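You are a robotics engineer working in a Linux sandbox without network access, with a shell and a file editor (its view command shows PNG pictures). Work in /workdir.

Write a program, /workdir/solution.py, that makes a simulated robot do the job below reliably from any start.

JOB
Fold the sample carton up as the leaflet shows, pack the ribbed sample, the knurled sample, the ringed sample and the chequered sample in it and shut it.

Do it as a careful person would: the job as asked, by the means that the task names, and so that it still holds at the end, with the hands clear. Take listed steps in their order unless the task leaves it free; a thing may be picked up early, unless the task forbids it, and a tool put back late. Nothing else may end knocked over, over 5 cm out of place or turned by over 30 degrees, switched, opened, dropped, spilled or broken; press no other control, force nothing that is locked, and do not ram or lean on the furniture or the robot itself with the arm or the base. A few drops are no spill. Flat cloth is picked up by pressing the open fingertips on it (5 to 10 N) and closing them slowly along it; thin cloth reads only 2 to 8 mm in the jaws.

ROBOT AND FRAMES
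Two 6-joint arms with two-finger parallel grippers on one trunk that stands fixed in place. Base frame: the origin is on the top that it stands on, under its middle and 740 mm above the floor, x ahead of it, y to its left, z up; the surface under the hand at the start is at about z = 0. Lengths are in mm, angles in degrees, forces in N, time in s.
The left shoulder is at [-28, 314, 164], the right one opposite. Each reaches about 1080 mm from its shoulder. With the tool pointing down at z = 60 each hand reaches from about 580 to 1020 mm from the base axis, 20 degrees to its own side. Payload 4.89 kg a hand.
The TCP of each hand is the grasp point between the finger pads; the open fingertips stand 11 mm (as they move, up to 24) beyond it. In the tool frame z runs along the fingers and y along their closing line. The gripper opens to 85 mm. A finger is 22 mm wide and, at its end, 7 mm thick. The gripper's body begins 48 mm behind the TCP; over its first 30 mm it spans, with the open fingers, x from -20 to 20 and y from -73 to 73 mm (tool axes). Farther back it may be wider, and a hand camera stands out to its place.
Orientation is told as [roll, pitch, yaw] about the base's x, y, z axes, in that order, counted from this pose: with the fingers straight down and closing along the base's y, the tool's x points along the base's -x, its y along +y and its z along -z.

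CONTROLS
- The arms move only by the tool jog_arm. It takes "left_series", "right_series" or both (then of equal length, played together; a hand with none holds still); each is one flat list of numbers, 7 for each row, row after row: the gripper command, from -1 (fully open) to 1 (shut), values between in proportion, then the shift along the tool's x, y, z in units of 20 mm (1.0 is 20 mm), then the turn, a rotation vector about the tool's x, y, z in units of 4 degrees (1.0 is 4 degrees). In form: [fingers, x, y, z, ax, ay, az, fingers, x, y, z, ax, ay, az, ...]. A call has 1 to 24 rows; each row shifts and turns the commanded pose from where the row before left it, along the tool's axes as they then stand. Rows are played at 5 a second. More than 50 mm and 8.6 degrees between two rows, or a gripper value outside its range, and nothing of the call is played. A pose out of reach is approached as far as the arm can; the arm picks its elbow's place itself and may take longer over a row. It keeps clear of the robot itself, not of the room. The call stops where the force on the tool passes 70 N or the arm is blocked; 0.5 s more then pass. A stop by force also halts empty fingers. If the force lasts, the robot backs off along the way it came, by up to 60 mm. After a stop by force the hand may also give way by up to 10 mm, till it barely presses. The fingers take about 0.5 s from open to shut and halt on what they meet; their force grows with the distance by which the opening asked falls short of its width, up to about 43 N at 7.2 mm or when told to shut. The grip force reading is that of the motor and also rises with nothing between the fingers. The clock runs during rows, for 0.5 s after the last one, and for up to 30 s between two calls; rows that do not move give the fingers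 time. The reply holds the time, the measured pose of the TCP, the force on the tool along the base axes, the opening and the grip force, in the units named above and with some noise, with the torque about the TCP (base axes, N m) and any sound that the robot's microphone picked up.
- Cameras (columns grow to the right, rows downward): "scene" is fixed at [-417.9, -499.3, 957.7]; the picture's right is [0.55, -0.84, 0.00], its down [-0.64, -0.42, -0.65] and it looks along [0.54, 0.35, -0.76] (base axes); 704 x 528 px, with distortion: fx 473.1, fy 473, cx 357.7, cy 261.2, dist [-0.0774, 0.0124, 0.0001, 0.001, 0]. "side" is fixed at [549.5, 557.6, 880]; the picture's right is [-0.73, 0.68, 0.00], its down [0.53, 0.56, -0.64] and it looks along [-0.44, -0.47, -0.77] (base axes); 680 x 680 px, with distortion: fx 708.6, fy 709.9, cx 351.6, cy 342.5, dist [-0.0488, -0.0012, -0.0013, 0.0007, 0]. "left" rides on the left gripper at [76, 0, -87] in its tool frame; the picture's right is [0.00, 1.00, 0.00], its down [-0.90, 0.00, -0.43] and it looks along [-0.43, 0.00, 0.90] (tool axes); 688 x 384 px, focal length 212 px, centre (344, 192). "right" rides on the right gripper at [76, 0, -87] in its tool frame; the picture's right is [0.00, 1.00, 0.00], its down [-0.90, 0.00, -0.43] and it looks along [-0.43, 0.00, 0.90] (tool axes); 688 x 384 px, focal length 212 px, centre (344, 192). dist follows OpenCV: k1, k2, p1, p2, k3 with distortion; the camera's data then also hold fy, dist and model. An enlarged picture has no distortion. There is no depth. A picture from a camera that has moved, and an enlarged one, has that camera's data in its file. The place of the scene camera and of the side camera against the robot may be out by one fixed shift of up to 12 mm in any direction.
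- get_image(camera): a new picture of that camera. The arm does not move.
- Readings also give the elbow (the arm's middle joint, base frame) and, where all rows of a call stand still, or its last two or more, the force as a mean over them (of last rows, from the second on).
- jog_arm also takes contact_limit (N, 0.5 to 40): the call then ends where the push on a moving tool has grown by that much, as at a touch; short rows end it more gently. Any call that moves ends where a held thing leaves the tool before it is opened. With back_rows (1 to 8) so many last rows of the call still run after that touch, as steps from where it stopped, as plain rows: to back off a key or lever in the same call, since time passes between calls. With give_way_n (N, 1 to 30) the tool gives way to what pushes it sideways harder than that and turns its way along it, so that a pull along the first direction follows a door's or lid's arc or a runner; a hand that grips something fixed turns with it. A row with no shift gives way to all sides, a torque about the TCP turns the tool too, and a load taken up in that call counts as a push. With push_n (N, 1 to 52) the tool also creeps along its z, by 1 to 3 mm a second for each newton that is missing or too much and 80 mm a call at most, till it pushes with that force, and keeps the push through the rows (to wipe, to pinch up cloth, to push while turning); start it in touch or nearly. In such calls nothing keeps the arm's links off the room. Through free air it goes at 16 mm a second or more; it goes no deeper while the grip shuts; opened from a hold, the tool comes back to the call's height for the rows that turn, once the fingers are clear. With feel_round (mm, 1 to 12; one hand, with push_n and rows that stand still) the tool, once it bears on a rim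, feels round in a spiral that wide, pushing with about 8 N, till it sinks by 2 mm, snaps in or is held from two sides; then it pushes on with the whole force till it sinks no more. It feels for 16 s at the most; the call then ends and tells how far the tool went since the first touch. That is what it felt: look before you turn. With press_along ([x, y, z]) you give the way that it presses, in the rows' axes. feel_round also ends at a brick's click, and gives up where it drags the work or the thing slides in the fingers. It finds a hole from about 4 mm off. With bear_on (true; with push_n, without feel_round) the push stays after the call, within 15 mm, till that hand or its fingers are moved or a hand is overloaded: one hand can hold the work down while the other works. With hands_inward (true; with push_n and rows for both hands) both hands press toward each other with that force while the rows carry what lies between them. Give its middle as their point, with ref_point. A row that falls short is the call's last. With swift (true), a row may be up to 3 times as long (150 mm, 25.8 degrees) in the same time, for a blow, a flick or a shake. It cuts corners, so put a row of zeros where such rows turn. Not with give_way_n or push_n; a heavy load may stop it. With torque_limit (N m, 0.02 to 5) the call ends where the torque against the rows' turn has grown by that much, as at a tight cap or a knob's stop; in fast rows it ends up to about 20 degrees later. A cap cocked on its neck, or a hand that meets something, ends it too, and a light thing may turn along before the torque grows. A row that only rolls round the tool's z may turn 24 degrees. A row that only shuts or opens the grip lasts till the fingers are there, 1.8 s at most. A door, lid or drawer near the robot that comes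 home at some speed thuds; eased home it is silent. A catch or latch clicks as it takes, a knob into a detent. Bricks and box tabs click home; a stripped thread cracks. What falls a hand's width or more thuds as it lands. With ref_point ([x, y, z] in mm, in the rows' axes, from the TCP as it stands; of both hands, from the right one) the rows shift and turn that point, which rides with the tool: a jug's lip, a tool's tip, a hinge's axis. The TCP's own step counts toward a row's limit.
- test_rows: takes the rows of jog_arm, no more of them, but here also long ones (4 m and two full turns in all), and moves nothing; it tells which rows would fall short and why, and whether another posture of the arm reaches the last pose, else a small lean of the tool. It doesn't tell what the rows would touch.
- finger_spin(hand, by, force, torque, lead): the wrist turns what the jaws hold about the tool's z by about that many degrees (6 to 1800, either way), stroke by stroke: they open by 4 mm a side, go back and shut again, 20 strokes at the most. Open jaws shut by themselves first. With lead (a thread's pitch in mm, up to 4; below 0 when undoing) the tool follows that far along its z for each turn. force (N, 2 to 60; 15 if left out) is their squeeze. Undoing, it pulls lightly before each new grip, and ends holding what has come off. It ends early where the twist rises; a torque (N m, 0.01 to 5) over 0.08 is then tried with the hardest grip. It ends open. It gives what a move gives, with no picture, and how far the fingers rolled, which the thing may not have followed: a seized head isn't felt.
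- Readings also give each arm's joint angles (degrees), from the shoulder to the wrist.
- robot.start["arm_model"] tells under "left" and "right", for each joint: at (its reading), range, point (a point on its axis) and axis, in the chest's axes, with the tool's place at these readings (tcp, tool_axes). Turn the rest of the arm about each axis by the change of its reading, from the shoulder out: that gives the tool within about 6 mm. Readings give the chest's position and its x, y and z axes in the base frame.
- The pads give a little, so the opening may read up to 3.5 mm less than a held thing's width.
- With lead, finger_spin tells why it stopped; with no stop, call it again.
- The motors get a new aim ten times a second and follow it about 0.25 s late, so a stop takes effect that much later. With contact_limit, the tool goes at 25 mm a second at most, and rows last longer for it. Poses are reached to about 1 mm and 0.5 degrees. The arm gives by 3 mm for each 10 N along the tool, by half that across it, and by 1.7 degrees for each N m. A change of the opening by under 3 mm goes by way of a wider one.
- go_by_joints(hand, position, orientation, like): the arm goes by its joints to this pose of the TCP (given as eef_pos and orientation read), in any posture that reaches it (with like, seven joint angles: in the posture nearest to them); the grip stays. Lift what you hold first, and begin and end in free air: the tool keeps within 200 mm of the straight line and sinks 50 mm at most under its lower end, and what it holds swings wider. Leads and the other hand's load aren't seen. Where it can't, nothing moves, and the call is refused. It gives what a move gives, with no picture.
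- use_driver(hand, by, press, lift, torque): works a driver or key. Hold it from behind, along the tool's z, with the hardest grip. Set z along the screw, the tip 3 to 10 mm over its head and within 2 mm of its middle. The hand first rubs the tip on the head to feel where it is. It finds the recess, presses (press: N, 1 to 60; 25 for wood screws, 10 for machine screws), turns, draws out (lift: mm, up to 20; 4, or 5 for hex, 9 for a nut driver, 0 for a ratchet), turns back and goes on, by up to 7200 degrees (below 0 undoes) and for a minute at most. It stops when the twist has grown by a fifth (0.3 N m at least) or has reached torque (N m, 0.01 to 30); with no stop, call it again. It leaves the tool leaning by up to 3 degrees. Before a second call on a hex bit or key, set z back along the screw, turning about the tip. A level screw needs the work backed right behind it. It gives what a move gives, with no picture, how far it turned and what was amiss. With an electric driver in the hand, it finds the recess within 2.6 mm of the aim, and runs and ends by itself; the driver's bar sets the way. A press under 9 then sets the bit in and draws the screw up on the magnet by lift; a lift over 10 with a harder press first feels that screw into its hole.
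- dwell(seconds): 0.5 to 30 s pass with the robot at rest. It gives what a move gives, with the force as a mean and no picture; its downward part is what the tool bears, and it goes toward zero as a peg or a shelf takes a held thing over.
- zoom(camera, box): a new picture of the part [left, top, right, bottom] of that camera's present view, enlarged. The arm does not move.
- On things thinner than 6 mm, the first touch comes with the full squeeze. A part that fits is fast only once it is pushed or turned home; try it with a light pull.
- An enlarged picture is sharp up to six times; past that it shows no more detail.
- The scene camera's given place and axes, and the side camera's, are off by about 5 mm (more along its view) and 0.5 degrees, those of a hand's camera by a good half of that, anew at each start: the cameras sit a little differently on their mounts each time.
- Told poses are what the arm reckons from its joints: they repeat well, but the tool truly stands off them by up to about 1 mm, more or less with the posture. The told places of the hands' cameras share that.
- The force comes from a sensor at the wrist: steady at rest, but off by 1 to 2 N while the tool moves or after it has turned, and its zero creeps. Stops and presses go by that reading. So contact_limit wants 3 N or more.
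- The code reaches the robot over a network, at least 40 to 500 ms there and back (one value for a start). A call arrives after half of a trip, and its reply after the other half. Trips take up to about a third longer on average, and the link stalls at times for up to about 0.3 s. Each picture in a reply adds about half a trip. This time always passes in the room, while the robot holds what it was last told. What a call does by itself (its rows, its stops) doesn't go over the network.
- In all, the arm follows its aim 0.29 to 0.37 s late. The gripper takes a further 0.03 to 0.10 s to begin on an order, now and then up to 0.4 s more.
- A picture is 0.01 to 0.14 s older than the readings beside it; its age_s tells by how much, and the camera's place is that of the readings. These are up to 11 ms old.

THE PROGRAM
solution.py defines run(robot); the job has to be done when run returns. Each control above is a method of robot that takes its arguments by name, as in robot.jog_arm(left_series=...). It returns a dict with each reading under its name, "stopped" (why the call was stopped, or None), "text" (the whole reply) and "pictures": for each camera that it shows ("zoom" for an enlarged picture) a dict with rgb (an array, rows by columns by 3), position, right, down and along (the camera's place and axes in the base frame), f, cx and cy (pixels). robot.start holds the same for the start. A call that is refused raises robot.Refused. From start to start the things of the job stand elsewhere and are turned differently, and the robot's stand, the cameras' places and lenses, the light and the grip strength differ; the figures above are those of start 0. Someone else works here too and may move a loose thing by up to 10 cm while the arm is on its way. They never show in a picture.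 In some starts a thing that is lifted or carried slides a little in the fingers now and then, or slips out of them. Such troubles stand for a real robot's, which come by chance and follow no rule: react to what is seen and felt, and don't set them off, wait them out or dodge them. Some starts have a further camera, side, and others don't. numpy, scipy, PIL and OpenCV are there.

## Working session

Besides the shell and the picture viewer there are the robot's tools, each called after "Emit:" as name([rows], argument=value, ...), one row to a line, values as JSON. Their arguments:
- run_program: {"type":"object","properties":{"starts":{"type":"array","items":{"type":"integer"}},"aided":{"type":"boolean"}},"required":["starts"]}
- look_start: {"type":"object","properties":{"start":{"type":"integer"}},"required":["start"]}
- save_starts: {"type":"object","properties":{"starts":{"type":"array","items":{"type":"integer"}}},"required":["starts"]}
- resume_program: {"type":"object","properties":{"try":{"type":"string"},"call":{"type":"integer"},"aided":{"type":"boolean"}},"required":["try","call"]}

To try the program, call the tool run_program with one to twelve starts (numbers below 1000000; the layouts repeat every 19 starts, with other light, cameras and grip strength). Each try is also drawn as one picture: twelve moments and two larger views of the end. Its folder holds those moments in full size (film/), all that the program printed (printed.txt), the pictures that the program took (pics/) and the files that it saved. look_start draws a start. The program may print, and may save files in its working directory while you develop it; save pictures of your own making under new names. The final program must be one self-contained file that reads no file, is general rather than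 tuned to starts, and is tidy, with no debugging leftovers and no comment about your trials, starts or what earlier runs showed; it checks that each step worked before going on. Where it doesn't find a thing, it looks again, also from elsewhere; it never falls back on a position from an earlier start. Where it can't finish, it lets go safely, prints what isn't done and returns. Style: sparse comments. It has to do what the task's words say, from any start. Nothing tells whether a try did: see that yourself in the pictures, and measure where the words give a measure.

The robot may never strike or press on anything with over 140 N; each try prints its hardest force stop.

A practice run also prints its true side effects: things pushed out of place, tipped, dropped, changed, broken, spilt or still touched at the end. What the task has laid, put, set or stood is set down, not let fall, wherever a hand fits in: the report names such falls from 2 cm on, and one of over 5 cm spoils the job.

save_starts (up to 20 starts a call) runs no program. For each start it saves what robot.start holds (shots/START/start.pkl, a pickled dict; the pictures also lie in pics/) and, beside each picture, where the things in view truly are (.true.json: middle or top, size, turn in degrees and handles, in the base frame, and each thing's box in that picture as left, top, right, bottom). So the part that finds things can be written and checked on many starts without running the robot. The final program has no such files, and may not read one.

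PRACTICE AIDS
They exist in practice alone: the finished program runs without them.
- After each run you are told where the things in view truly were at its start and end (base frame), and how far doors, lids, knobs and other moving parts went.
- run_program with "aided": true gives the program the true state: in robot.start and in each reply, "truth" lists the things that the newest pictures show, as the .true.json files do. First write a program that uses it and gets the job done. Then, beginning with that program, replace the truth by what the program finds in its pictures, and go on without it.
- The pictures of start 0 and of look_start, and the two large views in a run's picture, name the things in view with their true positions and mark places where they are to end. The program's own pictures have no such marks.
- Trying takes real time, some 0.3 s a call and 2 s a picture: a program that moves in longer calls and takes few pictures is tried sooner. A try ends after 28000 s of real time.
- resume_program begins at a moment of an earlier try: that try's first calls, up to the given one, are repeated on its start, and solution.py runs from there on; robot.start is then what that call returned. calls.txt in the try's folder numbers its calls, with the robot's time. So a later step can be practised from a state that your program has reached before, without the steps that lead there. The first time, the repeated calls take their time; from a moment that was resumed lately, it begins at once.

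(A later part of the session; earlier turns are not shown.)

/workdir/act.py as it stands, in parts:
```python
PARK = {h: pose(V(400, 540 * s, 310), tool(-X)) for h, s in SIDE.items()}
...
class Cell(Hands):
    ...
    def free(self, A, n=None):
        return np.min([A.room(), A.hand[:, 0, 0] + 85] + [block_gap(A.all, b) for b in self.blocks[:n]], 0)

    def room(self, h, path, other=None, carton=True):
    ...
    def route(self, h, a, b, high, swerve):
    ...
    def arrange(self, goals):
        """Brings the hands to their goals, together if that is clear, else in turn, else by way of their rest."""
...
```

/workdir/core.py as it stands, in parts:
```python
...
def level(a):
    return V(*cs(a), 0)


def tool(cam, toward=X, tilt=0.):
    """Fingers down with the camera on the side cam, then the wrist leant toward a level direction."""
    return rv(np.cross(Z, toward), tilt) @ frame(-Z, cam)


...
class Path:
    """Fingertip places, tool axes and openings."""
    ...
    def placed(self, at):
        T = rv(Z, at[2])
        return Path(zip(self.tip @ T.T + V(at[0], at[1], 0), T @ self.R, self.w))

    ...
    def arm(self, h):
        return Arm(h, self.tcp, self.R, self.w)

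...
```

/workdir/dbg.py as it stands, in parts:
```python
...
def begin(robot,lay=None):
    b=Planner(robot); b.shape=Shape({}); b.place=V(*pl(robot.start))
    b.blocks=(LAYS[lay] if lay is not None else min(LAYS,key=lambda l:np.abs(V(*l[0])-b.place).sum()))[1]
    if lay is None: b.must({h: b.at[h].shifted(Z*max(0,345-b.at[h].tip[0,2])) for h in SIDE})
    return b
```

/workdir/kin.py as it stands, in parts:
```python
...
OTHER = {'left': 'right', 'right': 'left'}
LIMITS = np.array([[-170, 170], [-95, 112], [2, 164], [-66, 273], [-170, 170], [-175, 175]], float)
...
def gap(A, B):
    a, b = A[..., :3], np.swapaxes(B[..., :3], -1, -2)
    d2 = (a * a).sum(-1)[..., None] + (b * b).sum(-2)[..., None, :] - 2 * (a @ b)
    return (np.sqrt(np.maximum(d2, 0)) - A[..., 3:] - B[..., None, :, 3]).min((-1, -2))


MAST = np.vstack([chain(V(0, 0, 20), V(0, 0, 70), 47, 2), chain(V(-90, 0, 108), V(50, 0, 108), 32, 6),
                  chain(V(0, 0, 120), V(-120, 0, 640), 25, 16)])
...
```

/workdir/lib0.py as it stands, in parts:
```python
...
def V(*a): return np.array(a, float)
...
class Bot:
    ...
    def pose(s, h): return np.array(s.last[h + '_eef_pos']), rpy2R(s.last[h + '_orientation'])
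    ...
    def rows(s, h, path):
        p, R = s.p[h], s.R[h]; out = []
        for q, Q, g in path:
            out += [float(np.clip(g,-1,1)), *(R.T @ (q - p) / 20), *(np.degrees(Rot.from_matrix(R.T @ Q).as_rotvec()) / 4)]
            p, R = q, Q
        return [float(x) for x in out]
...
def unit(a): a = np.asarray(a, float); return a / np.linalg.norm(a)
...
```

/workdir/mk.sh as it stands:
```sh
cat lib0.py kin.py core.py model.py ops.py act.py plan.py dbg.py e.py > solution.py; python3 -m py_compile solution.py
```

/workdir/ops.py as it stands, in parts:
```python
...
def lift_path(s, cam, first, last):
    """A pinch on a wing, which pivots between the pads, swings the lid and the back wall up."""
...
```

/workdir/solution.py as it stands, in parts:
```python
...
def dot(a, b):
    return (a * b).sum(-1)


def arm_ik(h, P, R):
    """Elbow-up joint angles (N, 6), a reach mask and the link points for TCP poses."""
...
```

Emit:
resume_program(try="045_start1", call=52, aided=true)

```text
start 1: the program ran to its end; ended at 686 s after 174 calls; force stops 0; side effects: parcel right dust is still touched; picture: runs/050_start1/film.png
truly, at the start (base frame, mm): sample carton middle [167.0, 182.0, 2.0], turned 150.0 degrees; ribbed sample middle [179.0, -278.0, 16.0], turned -75.0 degrees; sample carton inside top [166.0, 180.0, 3.0], turned 150.0 degrees; knurled sample middle [254.0, -263.0, 16.0], turned -80.0 degrees; ringed sample middle [328.0, -247.0, 16.0], turned -76.0 degrees; chequered sample middle [402.0, -231.0, 16.0], turned -80.0 degrees; sample carton leaflet middle [478.0, 69.0, 133.0], turned -104.0 degrees; sample carton left front ear middle [316.0, 227.0, 2.0], turned to -0.0 degrees (shut 90.0, open 0.0); sample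 carton left side middle [260.0, 129.0, 2.0], turned to -0.0 degrees (shut 90.0, open 0.0)
truly, at the end (base frame, mm): sample carton middle [272.0, 186.0, 2.0], turned 152.0 degrees; ribbed sample middle [252.0, 155.0, 12.0], turned -121.0 degrees; sample carton inside top [271.0, 185.0, 3.0], turned 152.0 degrees; knurled sample middle [313.0, 173.0, 12.0], turned 60.0 degrees; ringed sample middle [229.0, 214.0, 12.0], turned 52.0 degrees; chequered sample middle [291.0, 235.0, 12.0], turned -31.0 degrees; backdrop cloth middle [324.0, 508.0, 20.0], its own corners [[223.0, 583.0, 5.0], [269.0, 487.0, 1.0], [374.0, 417.0, 1.0], [364.0, 628.0, 1.0]], 28% lying open; sample carton wall top middle [311.0, 260.0, 53.0], turned to 89.2 degrees (shut 90.0, open 0.0); sample carton right front ear middle [264.0, 285.0, 27.0], turned to 89.6 degrees (shut 90.0, open 0.0); sample carton front wall middle [312.0, 263.0, 27.0], turned to 89.4 degrees (shut 90.0, open 0.0); sample carton inner wall middle [309.0, 257.0, 27.0], turned to 90.0 degrees (shut 90.0, open 0.0); sample carton left front ear middle [357.0, 235.0, 27.0], turned to 89.6 degrees (shut 90.0, open 0.0)
truly, parts that move: sample carton left front ear turns from 90 (shut) to 0 (open) degrees: -0 at the start, -0 to 90 on the way, 89.6 at the end; sample carton left side turns from 90 (shut) to 0 (open) degrees: -0 at the start, -0 to 89.9 on the way, 89.6 at the end; sample carton lid turns from 90 (shut) to 0 (open) degrees: 1.1 at the start, -0.6 to 1.1 on the way, -0 at the end; sample carton right lid wing turns from 90 (shut) to 0 (open) degrees: 0.6 at the start, 0.3 to 143.6 on the way, 40.1 at the end; sample carton right front ear turns from 90 (shut) to 0 (open) degrees: 84.6 at the start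, 84.5 to 90 on the way, 89.6 at the end; sample carton front wall turns from 90 (shut) to 0 (open) degrees: 0.9 at the start, -0 to 90.5 on the way, 89.4 at the end; sample carton wall top turns from 90 (shut) to 0 (open) degrees: 0 at the start, 0 to 91.5 on the way, 89.2 at the end; sample carton back wall turns from 90 (shut) to 0 (open) degrees: -1.4 at the start, -1.6 to 0.5 on the way, 0 at the end
[-0.2 15.  58.6] w 30.0 291,185,-102 bw=-1 
  located [ 291.  185. -102.] off [ 1. -1.  0.]
plan pack right room 19 0 [ 0.1 -0.5 -0.9]
  lifted t556 F [ 0.2 -0.5 -0.5] e [ 0.3 -0.1 -0.4] w 46.1 291,185,-102  
  put -3.0 t565 F [-0.1 -0.   0.4] e [-0.3 -0.1 -0. ] w 46.1 291,185,-102  
  located [ 291.  185. -102.] off [0. 0. 0.]
plan pack right room 17 0 [-0.3 -0.  -1. ]
  lifted t576 F [-0.3  0.4 -2.4] e [-0.5 -1.   0.6] w 46.1 291,185,-102  
  put -3.3 t586 F [-0.1 -0.1 -0.2] e [-0.1 -0.4 -0.3] w 46.1 291,185,-102  
  located [ 291.  185. -102.] off [0. 0. 0.]
plan pack right room 20 0 [ 0.  0. -1.]
  lifted t596 F [1.3 0.9 1.3] e [ 0.2 -0.3  0.3] w 46.1 291,185,-102  
  put -2.5 t604 F [-0.3 -0.3 -0.2] e [-0.2  0.2  0.5] w 46.1 291,185,-102  
  located [ 291.  185. -102.] off [0. 0. 0.]
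plan pack right room 19 0 [ 0.  0. -1.]
  lifted t615 F [1.2 0.3 1.2] e [ 0.9 -0.5  0.4] w 46.1 291,185,-102  
  put -2.8 t623 F [-0.   0.2  0. ] e [-0.2 -0.4  0.2] w 46.1 291,185,-102  
  located [ 291.  185. -102.] off [0. 0. 0.]
plan lid right [271. 185. -27.] cost 15 room 15 11 t 625
  pinched 2.8
  slid [-0.1  2.3 -2.4]
  located [272. 187. -28.] off [ 1.  2. -1.]
plan lid right [272. 187. -28.] cost 15 room 23 1 t 641
  hold [-53.8  85.8  52.9] [ 0.  -0.7 -0.7] [ 0.  -0.7  0.7]
  over t651 F [-0.3  1.2 -5.6] e [-0.   0.3  0.4] w 70.8 272,187,-28 bw=0 lid=-0 
  over t653 F [-0.5  1.3 -5.4] e [-0.  -0.2  1.1] w 70.8 272,187,-28 bw=0 lid=-0 
  over t655 F [-0.3  1.3 -5.8] e [-0.4 -0.2  1. ] w 70.8 272,187,-28 bw=0 lid=-0 
  over t656 F [-0.1  1.2 -5.5] e [0.  0.5 0.2] w 70.8 272,187,-28 bw=0 lid=-0 
  over t657 F [-0.5  1.2 -5.4] e [ 0.5 -0.2  1. ] w 70.8 272,186,-28 bw=0 lid=-0 
  let go t658 F [-0.4  1.4 -5.6] e [ 0.5 -0.3  0.8] w 70.8 272,186,-28 bw=0 lid=-0 
  tuck -25 [ 0.  -0.2 -1. ] -25 [ 0.2  0.5 -0.9]
  low t663 F [-0.   0.9 -5.5] e [ 0.3 -0.1  0.7] w 70.8 272,186,-28 bw=0 lid=-0 
  tuck t665 F [-1.   7.3 -0.5] e [ 0.6 -0.7  0.9] w 0.0 272,186,-28 bw=0 lid=-0 
  tuck t667 F [-0.6  7.1 -0.6] e [ 0.4 -1.   0.7] w 0.0 272,186,-28 bw=0 lid=-0 
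  W t667 F [-0.1  1.1 -5.8] e [ 0.4 -0.1  0.7] w 70.8 272,186,-28 bw=0 lid=-0 
  in t669 F [-0.3  7.2 -0.2] e [ 0.1 -0.7  0.3] w 0.0 272,186,-28 bw=0 lid=-0 
  out t670 F [-0.3  1.2 -5.7] e [0.3 0.2 1.5] w 70.8 272,186,-28 bw=0 lid=-0 
  home t672 F [-0.6  1.1 -5.5] e [0.1 0.4 0.8] w 70.8 272,186,-28 bw=0 lid=-0 
  off t675 F [-0.3  1.3 -5.8] e [-0.2 -0.2  0.3] w 70.8 272,186,-28 bw=0 lid=-0 
fw=89 iw=90 lfe=90 rfe=90 wt=89
```

```bash
cd /workdir && sed -n '10,62p' runs/050_start1/printed.txt | cut -c1-190
```

```text
  located [168. 183. -74.] off [-2.  2. -1.]
plan inner left [168. 183. -74.] cost 0 room 9 1 t 239
  way [-42.  215.2   2. ] [-1.  0.  0.] hold [ 44.7 -30.1   2.2] [ 0. -0. -1.]
  roll t254 F [-3.1  1.5  2.6] e [ 0.1 -0.6  1.2] w 50.8 168,184,-74 fw=84 iw=19 lfe=89 ls=85 wt=63 
  roll t259 F [-5.8  8.4  1.1] e [-0.7  1.3  0.9] w 9.2 169,185,-74 fw=90 iw=108 lfe=90 ls=88 wt=72 
  pull t260 F [-7.8  4.5  8. ] e [-0.7  1.4  2.8] w 9.2 169,185,-74 fw=90 iw=108 lfe=90 ls=88 wt=72 
  pull t261 F [-10.1   2.7  15.4] e [-0.7  1.4  4.8] w 9.2 169,185,-74 fw=90 iw=108 lfe=90 ls=88 wt=72 
  pull t263 F [-9.9  2.9 21.9] e [-0.6  1.5  6.8] w 9.2 169,185,-74 fw=90 iw=108 lfe=90 ls=88 wt=72 
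  pull t264 F [-11.5   2.4  26.7] e [-0.6  1.5  8.7] w 9.2 169,185,-74 fw=90 iw=107 lfe=90 ls=88 wt=73 
  pull t265 F [-12.    1.   33.3] e [-0.5  1.6 10.6] w 9.2 169,185,-74 fw=90 iw=106 lfe=90 ls=88 wt=74 
  pull t267 F [-12.5   0.3  36. ] e [-0.4  1.6 12.4] w 9.2 169,185,-74 fw=90 iw=104 lfe=90 ls=89 wt=76 
  press t274 F [0.8 0.8 1.7] e [-0.3 -0.1 -0. ] w 0.0 169,184,-74 fw=90 iw=104 lfe=90 ls=89 wt=75 
  press t276 F [0.8 0.2 5.9] e [-0.1 -0.2  1.9] w 0.0 169,184,-74 fw=90 iw=103 lfe=90 ls=89 wt=76 
  press t277 F [ 1.6 -0.5 12. ] e [-0.2  0.   4.2] w 0.0 169,184,-74 fw=90 iw=98 lfe=90 ls=89 wt=81 click, click
  press t278 F [ 2.4 -1.5 17.8] e [-0.2  0.5  7.1] w 0.0 169,184,-74 fw=90 iw=98 lfe=90 ls=89 wt=81 
  press t280 F [ 3.  -0.9 24.3] e [-0.3  0.5  9.9] w 0.0 169,184,-74 fw=90 iw=98 lfe=90 ls=89 wt=82 
  press t281 F [ 3.6 -1.3 31.1] e [-0.4  0.7 12.5] w 0.0 169,184,-74 fw=90 iw=95 lfe=90 ls=89 wt=84 
  press t282 F [ 4.3 -2.4 36. ] e [-0.5  0.8 15. ] w 0.0 169,184,-74 fw=90 iw=91 lfe=90 ls=89 wt=88 
  press t283 F [ 4.6 -3.4 43.1] e [-0.4  1.3 17.8] w 0.0 169,184,-74 fw=90 iw=88 lfe=90 ls=89 wt=91 
  free t287 F [-2.9  2.9 -0.8] e [ 0.  -0.8  0. ] w 34.4 169,184,-74 fw=89 iw=88 lfe=90 ls=89 wt=91 
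  located [169. 184. -74.] off [1. 1. 0.]
plan ('wing', -1) left [169. 184. -74.] cost 15 room 13 1 t 287
  bear dz -1.3 True felt 15.9 is [ 0.3 -0.9 -0.9]
  pried t315 F [ 0.2 -0.2  0.3] e [0.2 0.2 0.1] w 0.0 169,184,-74 rlw=21 
  over t328 F [-2.6  1.8  2.4] e [-4.6  0.4  6.8] w 0.0 169,184,-74 rlw=144 
  done t330 F [-0.   0.2  0.2] e [-4.6  0.2  5.7] w 0.0 169,184,-74 rlw=85 
  located [169. 184. -74.] off [0. 0. 0.]
plan ('wing', 1) left [ 189.  184. -104.] cost 30 room 14 5 t 330
  pinched 9.7
  slid [ 0.3 -0.2  1.4]
  located [ 188.  185. -104.] off [-1.  1.  0.]
plan ('wing', 1) left [ 208.  185. -104.] cost 30 room 29 2 t 358
  pinched 9.7
  slid [-2.7 -0.6  7. ]
  located [ 206.  185. -104.] off [-2.  0.  0.]
plan ('wing', 1) left [ 206.  185. -104.] cost 30 room 30 1 t 367
  bear dz -1.6 True felt 13.2 is [-0.1  4.   0.1]
  pried t413 F [-0.2 -0.   0.2] e [ 0.6 -0.1 -0.1] w 0.0 207,187,-105 llw=14 
  over t427 F [2.1 0.8 2.4] e [1.1 0.3 0.6] w 0.0 207,187,-105 llw=156 
  done t429 F [ 0.4  0.3 -0.6] e [ 0.1  0.3 -1.2] w 0.0 207,187,-105 llw=93 
  located [ 207.  187. -105.] off [ 1.  2. -1.]
plan flap left [ 287.  187. -105.] cost 15 room 15 5 t 429
  pinched 2.8
  slid [-1.  -0.9 -0.1]
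  located [ 288.  186. -103.] off [ 1. -1.  2.]
plan flap left [ 288.  186. -103.] cost 15 room 11 1 t 466
  bear dz -0.9 True felt 14.9 is [ 1.6  0.6 -0.9]
  pried t489 F [-0.4  0.4 -0.2] e [-0.5  0.3  0.1] w 0.0 290,186,-102 lf=20 
  over t494 F [-1.2 -3.4 -0.5] e [-0.5 -0.9  0.3] w 0.0 290,186,-102 lf=100 
  done t496 F [-0.6  0.4 -0.5] e [-0.2 -0.2  0.2] w 0.0 290,186,-102 lf=53 
  located [ 290.  186. -102.] off [2. 0. 1.]
plan back right [ 290.  186. -102.] cost 15 room 13 1 t 496
  pinch t528 F [-0.3  0.6  0.5] e [-1.3 15.4 58.2] w 30.8 290,185,-102 llw=93 lid=-1 
```

View /workdir/runs/050_start1/film.png

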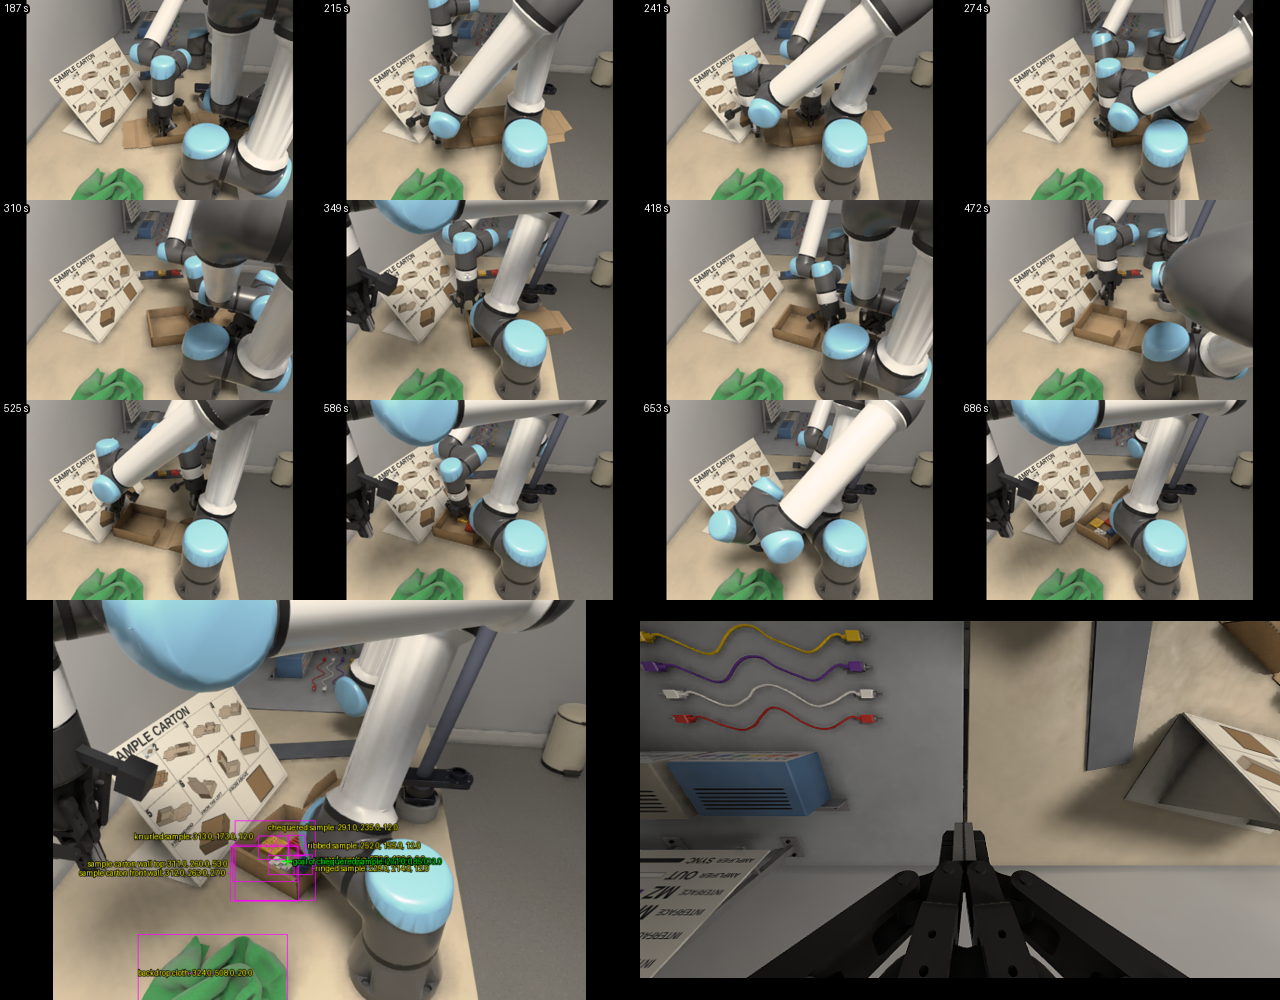

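```bash
cd /workdir && cat > e.py <<'E'
def run(robot):
    b=begin(robot); b.place=None; b.arrange(PARK)
    at=V(290,186,-102)
    for h,goal in [('right',lift_path(1,c,f,40)[1].placed(at)) for c in (1,-1) for f in (0,15,-15)]+[('left',pose(V(-62,150,10),tool(level(a),level(a+90),t))) for a in (16,196) for t in (15,-15)]:
        p=b.route(h,b.at[h],goal,170,0*Z)
        p=p[np.unique(np.linspace(0,len(p)-1,25).astype(int))]
        r=robot.test_rows(**{h+'_series':b.rows(p)})
        print(h,b.free(goal.arm(h)),goal.arm(h).q,{k:v for k,v in r.items() if k!='pictures'})
E
sh mk.sh
```

```text
(no output)
```

Emit:
run_program(starts=[1], aided=true)

```text
start 1: the program ran to its end; ended at 8 s after 12 calls; force stops 0; side effects: none; picture: runs/051_start1/film.png
truly, at the start (base frame, mm): sample carton middle [167.0, 182.0, 2.0], turned 150.0 degrees; ribbed sample middle [179.0, -278.0, 16.0], turned -75.0 degrees; sample carton inside top [166.0, 180.0, 3.0], turned 150.0 degrees; knurled sample middle [254.0, -263.0, 16.0], turned -80.0 degrees; ringed sample middle [328.0, -247.0, 16.0], turned -76.0 degrees; chequered sample middle [402.0, -231.0, 16.0], turned -80.0 degrees; sample carton leaflet middle [478.0, 69.0, 133.0], turned -104.0 degrees; sample carton left front ear middle [316.0, 227.0, 2.0], turned to -0.0 degrees (shut 90.0, open 0.0); sample carton left side middle [260.0, 129.0, 2.0], turned to -0.0 degrees (shut 90.0, open 0.0)
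truly, at the end (base frame, mm): sample carton middle [167.0, 182.0, 2.0], turned 150.0 degrees; ribbed sample middle [179.0, -278.0, 16.0], turned -75.0 degrees; sample carton inside top [166.0, 180.0, 3.0], turned 150.0 degrees; knurled sample middle [254.0, -263.0, 16.0], turned -80.0 degrees; ringed sample middle [328.0, -247.0, 16.0], turned -76.0 degrees; chequered sample middle [402.0, -231.0, 16.0], turned -80.0 degrees; backdrop cloth middle [324.0, 508.0, 20.0], its own corners [[223.0, 583.0, 5.0], [269.0, 487.0, 1.0], [374.0, 417.0, 1.0], [364.0, 628.0, 1.0]], 28% lying open; sample carton inner wall middle [251.0, 329.0, 2.0], turned to -0.0 degrees (shut 90.0, open 0.0); sample carton wall top middle [237.0, 305.0, 2.0], turned to -0.0 degrees (shut 90.0, open 0.0); sample board middle [289.0, -255.0, 4.0], turned -78.0 degrees
truly, parts that move: sample carton left front ear turns from 90 (shut) to 0 (open) degrees: -0 at the start, -0 to -0 on the way, -0 at the end; sample carton left side turns from 90 (shut) to 0 (open) degrees: -0 at the start, -0 to -0 on the way, -0 at the end; sample carton inner wall turns from 90 (shut) to 0 (open) degrees: -0 at the start, -0 to -0 on the way, -0 at the end; sample carton wall top turns from 90 (shut) to 0 (open) degrees: -0 at the start, -0 to -0 on the way, -0 at the end
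0, 2.0], 'moves': 'turns', 'axis': [0.87, -0.49, 0.0], 'pivot': [235.0, 302.0, 2.0], 'now': -0.0, 'shut_open': [90.0, 0.0]}, {'name': 'sample board', 'centre': [289.0, -255.0, 4.0], 'size': [90.0, 316.0, 7.0], 'yaw': -78.0, 'tilt': 0, 'foot_top_z': [0.0, 7.0]}]}
left [-13.6] [[ 91.9 -11.9 161.4 163.8  94.6 107.4]] {'stopped': None, 'text': "left hand would fall short: row 22, 23, 24 (row 22: the arm would meet the robot's body; short by 11.0 mm and 0.0 degrees; no clear posture reaches the last pose from here; it does with the tool turned by [-14.0, -4.0, 0.0] degrees about the base axes)", 'left hand would fall short': "row 22, 23, 24 (row 22: the arm would meet the robot's body; short by 11.0 mm and 0.0 degrees; no clear posture reaches the last pose from here; it does with the tool turned by [-14.0, -4.0, 0.0] degrees about the base axes)", 'truth': [{'name': 'sample carton', 'centre': [167.0, 182.0, 2.0], 'size': [163.0, 173.0, 3.0], 'yaw': 150.0, 'tilt': 0, 'foot_top_z': [0.0, 3.0]}, {'name': 'ribbed sample', 'centre': [179.0, -278.0, 16.0], 'size': [46.0, 46.0, 18.0], 'yaw': -75.0, 'tilt': 0, 'foot_top_z': [7.0, 25.0]}, {'name': 'sample carton inside', 'top': [166.0, 180.0, 3.0], 'size': [136.0, 136.0], 'yaw': 150.0}, {'name': 'knurled sample', 'centre': [254.0, -263.0, 16.0], 'size': [46.0, 46.0, 18.0], 'yaw': -80.0, 'tilt': 0, 'foot_top_z': [7.0, 25.0]}, {'name': 'ringed sample', 'centre': [328.0, -247.0, 16.0], 'size': [46.0, 46.0, 18.0], 'yaw': -76.0, 'tilt': 0, 'foot_top_z': [7.0, 25.0]}, {'name': 'chequered sample', 'centre': [402.0, -231.0, 16.0], 'size': [46.0, 46.0, 18.0], 'yaw': -80.0, 'tilt': 0, 'foot_top_z': [7.0, 25.0]}, {'name': 'backdrop cloth', 'centre': [324.0, 508.0, 20.0], 'corners': [[223.0, 583.0, 5.0], [236.0, 449.0, 8.0], [404.0, 418.0, 12.0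], [436.0, 601.0, 25.0]], 'top_z': 68.0, 'own_corners': [[223.0, 583.0, 5.0], [269.0, 487.0, 1.0], [374.0, 417.0, 1.0], [364.0, 628.0, 1.0]], 'lies_open': 0.28}, {'name': 'sample carton inner wall', 'centre': [251.0, 329.0, 2.0], 'handles': [[259.0, 344.0, 2.0]], 'moves': 'turns', 'axis': [0.87, -0.49, 0.0], 'pivot': [239.0, 307.0, 2.0], 'now': -0.0, 'shut_open': [90.0, 0.0]}, {'name': 'sample carton wall top', 'centre': [237.0, 305.0, 2.0], 'moves': 'turns', 'axis': [0.87, -0.49, 0.0], 'pivot': [235.0, 302.0, 2.0], 'now': -0.0, 'shut_open': [90.0, 0.0]}, {'name': 'sample board', 'centre': [289.0, -255.0, 4.0], 'size': [90.0, 316.0, 7.0], 'yaw': -78.0, 'tilt': 0, 'foot_top_z': [0.0, 7.0]}]}
```

```bash
cd /workdir && sed "s/, 'truth.*//; s/, 'left hand would.*//; s/, 'right hand would.*//" runs/051_start1/printed.txt | cut -c1-420
```

```text
right [21.1] [[ 78.7  24.5 107.3 131.8  90.  -89.3]] {'stopped': None, 'text': 'right hand would fall short: row 19, 20, 21, 22, 23, 24 (row 19: the arm would meet the other arm; short by 23.0 mm and 3.0 degrees; another posture of the arm reaches the last pose)'
right [53.6] [[ 72.   23.7 109.7 131.8  75.1 -96.2]] {'stopped': None, 'text': 'right hand would fall short: row 21 (row 21: the arm would meet the other arm; short by 36.0 mm and 5.0 degrees; another posture of the arm reaches the last pose)'
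right [10.5] [[ 85.3  27.  104.1 129.2 104.9 -82.5]] {'stopped': None, 'text': 'right hand would fall short: row 19, 20, 21, 22, 23, 24 (row 19: the arm would meet the other arm; short by 63.0 mm and 9.0 degrees; another posture of the arm reaches the last pose)'
right [21.1] [[ 78.7  24.5 107.3 131.8  90.   90.7]] {'stopped': None, 'text': 'right hand would fall short: row 19, 20, 21, 22, 23, 24 (row 19: the arm would meet the other arm; short by 28.0 mm and 0.0 degrees; another posture of the arm reaches the last pose)'
right [53.6] [[ 72.   23.7 109.7 131.8  75.1  83.8]] {'stopped': None, 'text': 'right hand would fall short: row 21 (row 21: the arm would meet the other arm; short by 58.0 mm and 1.0 degrees; another posture of the arm reaches the last pose)'
right [10.5] [[ 85.3  27.  104.1 129.2 104.9  97.5]] {'stopped': None, 'text': 'right hand would fall short: row 17, 18, 19, 20, 21, 22, 23, 24 (row 17: the arm would meet the other arm; short by 10.0 mm and 0.0 degrees; another posture of the arm reaches the last pose)'
left [-13.6] [[ 91.9 -11.9 161.4 163.8  94.6 -72.6]] {'stopped': None, 'text': "left hand would fall short: row 23, 24 (row 23: the arm would meet the robot's body; short by 20.0 mm and 0.0 degrees; no clear posture reaches the last pose from here; it does with the tool turned by [14.0, 4.0, 0.0] degrees about the base axes)"
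left [13.2] [[ 84.6  -3.9 142.9 124.2  87.3 -79.7]] {'stopped': None, 'text': 'every row is in reach', 'every row is in reach': ''
left [13.2] [[ 84.6  -3.9 142.9 124.2  87.3 100.3]] {'stopped': None, 'text': 'every row is in reach', 'every row is in reach': ''
left [-13.6] [[ 91.9 -11.9 161.4 163.8  94.6 107.4]] {'stopped': None, 'text': "left hand would fall short: row 22, 23, 24 (row 22: the arm would meet the robot's body; short by 11.0 mm and 0.0 degrees; no clear posture reaches the last pose from here; it does with the tool turned by [-14.0, -4.0, 0.0] degrees about the base axes)"
```

```bash
cd /workdir && cat > e.py <<'E'
def run(robot):
    import pickle
    b=begin(robot); b.place=None; b.arrange(PARK); b.blocks=[]
    rng=np.random.default_rng(1); out=[]; t0=time.time()
    def rnd(h,z):
        return pose(V(rng.uniform(-80,420),rng.uniform(-120,430),z),tool(level(rng.uniform(0,360)),level(rng.uniform(0,360)),rng.choice([0,15,30,42])),rng.choice([0.,0,0,50]))
    def sub(p,n): return p[np.linspace(0,len(p)-1,n+1).round().astype(int)]
    kinds={'arm':0,'mast':0,'self':0}; want={'arm':500,'mast':130,'self':130}
    while any(kinds[k]<want[k] for k in kinds) and time.time()-t0<900:
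        W=rng.choice(['left','right']); H=OTHER[W]
        h=PARK[H] if rng.random()<.2 else rnd(H,3)
        B=h.arm(H)
        if B.room()[0]<25 or gap(B.all,PARK[W].arm(W).all)[0]<45: continue
        g=rnd(W,0); d=unit(V(rng.normal(),rng.normal(),1.2))
        col=Path((g.tip[0]+d*s,g.R[0],g.w[0]) for s in np.arange(320,-1,-5.))
        A=col.arm(W)
        if not A.ok.all() or np.minimum(A.q-LIMITS[:,0],LIMITS[:,1]-A.q).min()<3: continue
        G={'arm':gap(A.all,B.all),'mast':gap(A.all[:,7:],MAST),'self':np.minimum(gap(A.end,A.root),gap(A.hand,A.fore)+6)}
        m=np.min(list(G.values()),0)
        if m[0]<50 or m.min()>-5: continue
        j=np.argmax(m<-5); i=np.flatnonzero(m[:j]>48)[-1]
        kind=min(G,key=lambda k:G[k][j])
        if kinds[kind]>=want[kind]: continue
        j=min(len(col)-1,j+(j-i)//3)
        fine=Path((col.tip[i]+(col.tip[j]-col.tip[i])*k/14,g.R[0],g.w[0]) for k in range(15))
        ph=b.route(H,b.at[H],h,170,0*Z); pw=b.route(W,b.at[W],fine[0],265,0*Z)
        if b.room(H,ph,PARK[W]).min()<20 or b.room(W,pw,h).min()<15: continue
        ph=sub(ph,4); pw=sub(pw,6)
        ph=ph+ph[[-1]*20]; pw=pw[[0]*4]+pw+fine[1:]
        try: r=robot.test_rows(**{H+'_series':b.rows(ph),W+'_series':b.rows(pw)})
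        except robot.Refused as e: print('refused',str(e)[:60]); continue
        kinds[kind]+=1
        out.append(dict(W=str(W),kind=kind,h=list(h),pw=list(pw),text=r['text']))
    pickle.dump(out,open('guard.pkl','wb')); print(kinds,time.time()-t0)
E
sh mk.sh
```

```text
(no output)
```

Emit:
run_program(starts=[1], aided=true)

```text
start 1: the program ran to its end; ended at 319 s after 737 calls; force stops 0; side effects: none; picture: runs/052_start1/film.png
truly, at the start (base frame, mm): sample carton middle [167.0, 182.0, 2.0], turned 150.0 degrees; ribbed sample middle [179.0, -278.0, 16.0], turned -75.0 degrees; sample carton inside top [166.0, 180.0, 3.0], turned 150.0 degrees; knurled sample middle [254.0, -263.0, 16.0], turned -80.0 degrees; ringed sample middle [328.0, -247.0, 16.0], turned -76.0 degrees; chequered sample middle [402.0, -231.0, 16.0], turned -80.0 degrees; sample carton leaflet middle [478.0, 69.0, 133.0], turned -104.0 degrees; sample carton left front ear middle [316.0, 227.0, 2.0], turned to -0.0 degrees (shut 90.0, open 0.0); sample carton left side middle [260.0, 129.0, 2.0], turned to -0.0 degrees (shut 90.0, open 0.0)
truly, at the end (base frame, mm): sample carton middle [167.0, 182.0, 2.0], turned 150.0 degrees; ribbed sample middle [179.0, -278.0, 16.0], turned -75.0 degrees; sample carton inside top [166.0, 180.0, 3.0], turned 150.0 degrees; knurled sample middle [254.0, -263.0, 16.0], turned -80.0 degrees; ringed sample middle [328.0, -247.0, 16.0], turned -76.0 degrees; chequered sample middle [402.0, -231.0, 16.0], turned -80.0 degrees; backdrop cloth middle [324.0, 508.0, 20.0], its own corners [[223.0, 583.0, 5.0], [269.0, 487.0, 1.0], [374.0, 417.0, 1.0], [364.0, 628.0, 1.0]], 28% lying open; sample carton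 inner wall middle [251.0, 329.0, 2.0], turned to -0.0 degrees (shut 90.0, open 0.0); sample carton wall top middle [237.0, 305.0, 2.0], turned to -0.0 degrees (shut 90.0, open 0.0); sample board middle [289.0, -255.0, 4.0], turned -78.0 degrees
truly, parts that move: sample carton left front ear turns from 90 (shut) to 0 (open) degrees: -0 at the start, -0 to -0 on the way, -0 at the end; sample carton left side turns from 90 (shut) to 0 (open) degrees: -0 at the start, -0 to -0 on the way, -0 at the end; sample carton inner wall turns from 90 (shut) to 0 (open) degrees: -0 at the start, -0 to -0 on the way, -0 at the end; sample carton wall top turns from 90 (shut) to 0 (open) degrees: -0 at the start, -0 to -0 on the way, -0 at the end
{'arm': 500, 'mast': 130, 'self': 105} 903.1342511177063
```

```bash
cd /workdir && cat > tmp/g1.py <<'E'
import sys; sys.path.insert(0,'/workdir')
from solution import *
import pickle,collections
D=pickle.load(open('/workdir/runs/052_start1/guard.pkl','rb'))
C=collections.Counter(); rows=[]
for d in D:
    t=d['text']; W=d['W']; H=OTHER[W]
    m=re.search(W+r' hand would fall short: row (\d+).*?\(row \d+: ([^;]*);',t); mh=re.search(H+' hand would',t)
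    k=int(m[1]) if m else 25
    why=m[2] if m else 'ok'
    C[d['kind'],why,'early' if k<=10 else 'fine',bool(mh)]+=1
    if k>10: rows.append((d,k,why))
for k in sorted(C): print(k,C[k])
def groups(A):
    return dict(base=A.root[:,:4],sh=A.root[:,4:7],up=A.root[:,7:],elb=A.fore[:,:3],fore=A.fore[:,3:],w1=A.wrist[:,:4],w2=A.wrist[:,4:6],w3=A.wrist[:,6:],
      tip=A.hand[:,[0,1,5,6]],kn=A.hand[:,[2,3,4,7,8,9]],body=A.hand[:,10:15],box=A.hand[:,15:16],cam=A.hand[:,16:])
stop=collections.defaultdict(list); ok=collections.defaultdict(list)
for d,k,why in rows:
    W=d['W']; H=OTHER[W]; A=groups(Path(d['pw']).arm(W)); B=groups(Path(d['h']).arm(H)); B['MAST']=MAST[None]
    G={tuple(sorted((a,b))):gap(A[a],B[b]) for a in A for b in B if not (b=='MAST' and a in('base','sh'))}
    for a in 'w1 w2 w3 tip kn body box cam'.split():
        for b in 'base sh up'.split()+(['elb','fore'] if a[0]!='w' else []): G['self',a,b]=gap(A[a],A[b])
    for p,g in G.items(): ok[p].append(g[10:k].min())
    d['G']={p:g[min(k,24)] for p,g in G.items()}
low={p:min(v) for p,v in ok.items()}
for d,k,why in rows:
    if k<25:
        c={p:g-low[p] for p,g in d['G'].items() if (p[0]=='self' or 'MAST' in p)!=('other arm' in why)}
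        p=min(c,key=c.get); stop[p].append(round(float(d['G'][p])))
for p in sorted(low,key=str):
    if low[p]<45 or stop[p]: print(p,'lowest ok %.0f'%low[p],'stops',sorted(stop[p])[::-1][:16],len(stop[p]))
E
python tmp/g1.py
```

```text
('arm', 'ok', 'fine', False) 102
('arm', 'the arm would meet the other arm', 'early', False) 3
('arm', 'the arm would meet the other arm', 'fine', False) 395
('mast', 'ok', 'fine', False) 67
('mast', 'the arm would meet the other arm', 'early', False) 1
('mast', 'the arm would meet the other arm', 'fine', False) 2
('mast', "the arm would meet the robot's body", 'fine', False) 60
('self', "the arm would meet the robot's body", 'fine', False) 105
('MAST', 'body') lowest ok -24 stops [7, 3, 1, 0, -6, -11, -15, -16, -19, -23] 10
('MAST', 'box') lowest ok -26 stops [-11, -14, -20, -30] 4
('MAST', 'cam') lowest ok -45 stops [-11, -14, -16, -17, -38] 5
('MAST', 'elb') lowest ok 1 stops [-3] 1
('MAST', 'fore') lowest ok 57 stops [45] 1
('MAST', 'kn') lowest ok -39 stops [-8, -14, -14, -15] 4
('MAST', 'tip') lowest ok -29 stops [-4, -18, -22, -22, -26] 5
('MAST', 'up') lowest ok 17 stops [] 0
('MAST', 'w1') lowest ok -14 stops [2, -7, -12, -14, -15, -18, -19] 7
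('MAST', 'w2') lowest ok -14 stops [4, 1, 0, -15, -15, -18, -19, -19] 8
('MAST', 'w3') lowest ok -14 stops [0, -4, -12, -13, -14, -15, -16, -16, -16, -20] 10
('base', 'base') lowest ok 704 stops [704, 704, 704, 704, 704, 704, 704, 704, 704, 704, 704, 704, 704, 704, 704, 704] 262
('base', 'box') lowest ok 109 stops [100] 1
('base', 'cam') lowest ok 62 stops [55] 1
('base', 'kn') lowest ok 86 stops [83] 1
('base', 'tip') lowest ok 68 stops [63] 1
('base', 'w1') lowest ok 143 stops [135] 1
('base', 'w2') lowest ok 122 stops [119, 116] 2
('body', 'body') lowest ok -19 stops [] 0
('body', 'box') lowest ok -22 stops [] 0
('body', 'cam') lowest ok -25 stops [] 0
('body', 'fore') lowest ok 18 stops [10] 1
('body', 'kn') lowest ok -32 stops [] 0
('body', 'sh') lowest ok 17 stops [12] 1
('body', 'tip') lowest ok 18 stops [] 0
('body', 'up') lowest ok 8 stops [] 0
('body', 'w1') lowest ok -0 stops [-4] 1
('body', 'w2') lowest ok -1 stops [-2, -2, -5, -6, -8, -8] 6
('body', 'w3') lowest ok -9 stops [] 0
('box', 'box') lowest ok -23 stops [] 0
('box', 'cam') lowest ok -35 stops [] 0
('box', 'fore') lowest ok 14 stops [11, 8, 8] 3
('box', 'kn') lowest ok -22 stops [] 0
('box', 'sh') lowest ok 7 stops [1] 1
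('box', 'tip') lowest ok 41 stops [] 0
('box', 'up') lowest ok 22 stops [21, 19, 19, 17, 17] 5
('box', 'w1') lowest ok -9 stops [-10] 1
('box', 'w2') lowest ok -11 stops [-13] 1
('box', 'w3') lowest ok -23 stops [] 0
('cam', 'cam') lowest ok -30 stops [] 0
('cam', 'fore') lowest ok 13 stops [12, 11, 8] 3
('cam', 'kn') lowest ok -14 stops [] 0
('cam', 'sh') lowest ok 10 stops [10, 10, 8, 6, 6, 6, 6] 7
('cam', 'tip') lowest ok 40 stops [] 0
('cam', 'up') lowest ok 4 stops [-2] 1
('cam', 'w1') lowest ok -4 stops [-7, -9] 2
('cam', 'w2') lowest ok -4 stops [-4, -4, -5, -6, -6, -7, -8] 7
('cam', 'w3') lowest ok -24 stops [] 0
('elb', 'fore') lowest ok 163 stops [162] 1
('elb', 'w3') lowest ok 58 stops [58] 1
('fore', 'fore') lowest ok 35 stops [35, 32, 32] 3
('fore', 'kn') lowest ok 14 stops [14, 10, 10] 3
('fore', 'sh') lowest ok 143 stops [138] 1
('fore', 'tip') lowest ok 14 stops [9] 1
('fore', 'up') lowest ok 130 stops [125] 1
('fore', 'w1') lowest ok 7 stops [6, 2, 2, 1] 4
('fore', 'w2') lowest ok 10 stops [5] 1
('fore', 'w3') lowest ok 17 stops [16, 16, 15, 10] 4
('kn', 'kn') lowest ok -25 stops [] 0
('kn', 'sh') lowest ok 2 stops [0] 1
('kn', 'tip') lowest ok -8 stops [] 0
('kn', 'up') lowest ok 8 stops [2] 1
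('kn', 'w1') lowest ok -4 stops [-7, -7, -9, -11] 4
('kn', 'w2') lowest ok -10 stops [-13] 1
('kn', 'w3') lowest ok -24 stops [] 0
('self', 'body', 'base') lowest ok 39 stops [56, 48, 40, 34] 4
('self', 'body', 'fore') lowest ok 56 stops [74, 74, 71, 57, 56] 5
('self', 'body', 'sh') lowest ok 29 stops [45, 44, 41, 40, 37, 37, 37, 24] 8
('self', 'box', 'base') lowest ok 43 stops [37] 1
('self', 'box', 'fore') lowest ok 43 stops [] 0
('self', 'box', 'sh') lowest ok 33 stops [26] 1
('self', 'cam', 'base') lowest ok 22 stops [18] 1
('self', 'cam', 'elb') lowest ok 241 stops [257] 1
('self', 'cam', 'fore') lowest ok 21 stops [] 0
('self', 'cam', 'sh') lowest ok 12 stops [22, 22, 20, 19, 17, 15, 15, 15, 15, 14, 13, 12, 12, 11, 11, 9] 17
('self', 'cam', 'up') lowest ok 30 stops [34, 34, 32, 28, 25] 5
('self', 'kn', 'base') lowest ok 2 stops [-1] 1
('self', 'kn', 'sh') lowest ok 2 stops [18, 14, 9, 7, 6, 6, 5, 4, -3] 9
('self', 'kn', 'up') lowest ok 17 stops [] 0
('self', 'tip', 'base') lowest ok -3 stops [15, 10, -3, -4, -8] 5
('self', 'tip', 'sh') lowest ok 7 stops [30, 26, 26, 25, 25, 24, 23, 23, 23, 23, 22, 22, 22, 22, 22, 21] 46
('self', 'tip', 'up') lowest ok 0 stops [-5] 1
('self', 'w1', 'base') lowest ok 35 stops [] 0
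('self', 'w1', 'up') lowest ok 50 stops [58, 55] 2
('self', 'w2', 'sh') lowest ok 80 stops [75] 1
('self', 'w3', 'base') lowest ok 94 stops [90] 1
('self', 'w3', 'sh') lowest ok 71 stops [64] 1
('sh', 'tip') lowest ok 8 stops [] 0
('sh', 'up') lowest ok 295 stops [290] 1
('sh', 'w2') lowest ok 32 stops [20] 1
('sh', 'w3') lowest ok 23 stops [19, 16] 2
('tip', 'tip') lowest ok -14 stops [] 0
('tip', 'up') lowest ok 14 stops [] 0
('tip', 'w1') lowest ok 1 stops [] 0
('tip', 'w2') lowest ok 10 stops [9, 9] 2
('tip', 'w3') lowest ok -11 stops [-14] 1
('up', 'w1') lowest ok 12 stops [12, 11] 2
('up', 'w2') lowest ok -0 stops [-2, -6] 2
('up', 'w3') lowest ok -3 stops [-3, -5, -5, -7, -7, -8] 6
('w1', 'w1') lowest ok 12 stops [12, 11, 11, 11, 10, 9, 8, 7, 5, 5, 2, 1, 1] 13
('w1', 'w2') lowest ok -3 stops [-4, -8] 2
('w1', 'w3') lowest ok -5 stops [-6, -7, -8, -9, -11] 5
('w2', 'w2') lowest ok -5 stops [-5, -5, -6, -8, -8, -8, -11, -13] 8
('w2', 'w3') lowest ok -8 stops [-8, -11, -12] 3
('w3', 'w3') lowest ok -3 stops [-3, -3, -4, -4, -4, -5, -5, -6, -7, -7, -8, -9, -10] 13
```

```bash
cd /workdir && cat > tmp/g2.py <<'E'
import sys; sys.path.insert(0,'/workdir')
from solution import *
import pickle
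from scipy.optimize import minimize
D=pickle.load(open('/workdir/runs/052_start1/guard.pkl','rb'))
S=[]
for d in D:
    t=d['text']; W=d['W']
    m=re.search(W+r' hand would fall short: row (\d+).*?\(row \d+: ([^;]*);',t)
    k=int(m[1]) if m else 25
    if k>10: S.append((W,Path(d['pw']),Path(d['h']),k,m[2] if m else 'ok'))
def skel(h,p):
    q,ok,(foot,m,e,w1,wc,a5)=arm_ik(h,p.tcp,p.R); z=p.R[:,:,2]; x=p.R[:,:,0]; P=p.tcp
    return dict(foot=foot,m=m,e=e,w1=w1,wc=wc,a5=a5,z=z,x=x,P=P,y=p.R[:,:,1])
def segd(a,b,c,d):
    u,v,w=b-a,d-c,a-c
    A,B,C,Dd,E=dot(u,u)+1e-9,dot(u,v),dot(v,v)+1e-9,dot(u,w),dot(v,w)
    s=np.clip((B*E-C*Dd)/(A*C-B*B+1e-9),0,1); t=np.clip((B*s+E)/C,0,1); s=np.clip((B*t-Dd)/A,0,1)
    return np.linalg.norm(w+u*s[...,None]-v*t[...,None],axis=-1)
names='base sh up elb fore w1 w2 w3 hand fing cam'.split()
# per capsule: radius, extensions
def caps(K,p):
    f,m,e,w1,wc,a5,z,x,P=[K[k] for k in 'foot m e w1 wc a5 z x P'.split()]
    C=[(f-Z*164,f+Z*p[0]),(f+m*p[1],f+m*p[2]),(f+m*p[3],e+m*p[4]),(e+m*p[5],e+m*p[6]),(e+m*p[7],w1-m*p[8]),(w1-m*p[9],w1+m*p[10]),
       (w1+a5*p[11],wc+a5*p[12]),(wc-z*p[13],wc+z*p[14]),(P-z*p[15],P-z*p[16]),(P-z*p[17],P-z*p[18]),(P+x*p[19]-z*p[20],P+x*p[21]-z*p[22])]
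    return np.stack([np.stack(c,1) for c in C],1)
p0=V(0,0,138,138,138,138,7,7,127,127,0,0,0,0,65,150,70,70,0,60,102,78,102, 70,70,60,60,50,48,45,43,35,15,15, 0,0,0,-120,0,640,20, 0,0,0,0,0,100,30)
def stack(items):
    Ks=[skel(h,p) for h,p in items]; return {k:np.concatenate([K[k] for K in Ks]) for k in Ks[0]}
bad=[s for s in S if s[3]<25]
okA=stack([(s[0],s[1][s[3]-1]) for s in S]); okB=stack([(OTHER[s[0]],s[2]) for s in S])
bA=stack([(s[0],s[1][s[3]]) for s in bad]); bB=stack([(OTHER[s[0]],s[2]) for s in bad])
isarm=np.array(['other' in s[4] for s in bad])
SELF=np.zeros((11,11),bool); SELF[5:,:3]=True; SELF[8:,3:5]=True
def G(KA,KB,p,full=False):
    A,B=caps(KA,p),caps(KB,p); r=p[23:34]
    d=segd(A[:,:,None,0],A[:,:,None,1],B[:,None,:,0],B[:,None,:,1])-r[:,None]-r
    s=segd(A[:,:,None,0],A[:,:,None,1],A[:,None,:,0],A[:,None,:,1])-r[:,None]-r
    s=np.where(SELF,s,999)
    M=np.stack([p[34:40].reshape(2,3),p[41:47].reshape(2,3)]); mr=p[[40,47]]
    m=(segd(A[:,:,None,0],A[:,:,None,1],M[:,0],M[:,1])-r[:,None]-mr)[:,2:]
    if full: return d,s,m
    sm=lambda x: -2*np.log(np.exp(-np.clip(x,-100,300).reshape(len(x),-1)/2).sum(1))
    return sm(d),sm(np.c_[s.reshape(len(s),-1),m.reshape(len(s),-1)])
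def res(p):
    a,b=G(okA,okB,p); c,d=G(bA,bB,p)
    return np.r_[np.maximum(0,1-a),np.maximum(0,1-b),np.maximum(0,1+np.where(isarm,c,d)),(p-p0)*.03]
from scipy.optimize import least_squares
r=least_squares(res,p0,loss='soft_l1',f_scale=2,max_nfev=60); p=r.x
np.set_printoptions(precision=0)
print(p[:23]); print(dict(zip(names,p[23:34].round()))); print(p[34:])
e=res(p); n=len(S); print('ok viol',np.sort(e[:2*n])[::-1][:12]); print('bad viol',np.sort(e[2*n:2*n+len(bad)])[::-1][:25])
np.save('/workdir/tmp/guard.npy',p)
E
OMP_NUM_THREADS=1 python tmp/g2.py
```

```text
[  0.   8. 151. 132. 138. 178.   9.  59. 142. 128. -17. -24.  -4.  24.  49.  72.  72.  70. -13.  52.  91.  89.  96.]
{'base': np.float64(74.0), 'sh': np.float64(89.0), 'up': np.float64(54.0), 'elb': np.float64(84.0), 'fore': np.float64(62.0), 'w1': np.float64(50.0), 'w2': np.float64(39.0), 'w3': np.float64(42.0), 'hand': np.float64(44.0), 'fing': np.float64(7.0), 'cam': np.float64(5.0)}
[  21.    8.    5. -148.  -31.  634.   27.   27.   -7.    9.   -5.   -1.   84.   42.]
ok viol [36. 33. 31. 29. 25. 24. 23. 22. 20. 20. 18. 18.]
bad viol [23. 23. 23. 21. 21. 20. 20. 20. 19. 19. 19. 18. 18. 17. 17. 17. 16. 16. 16. 16. 16. 15. 15. 15. 15.]
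```

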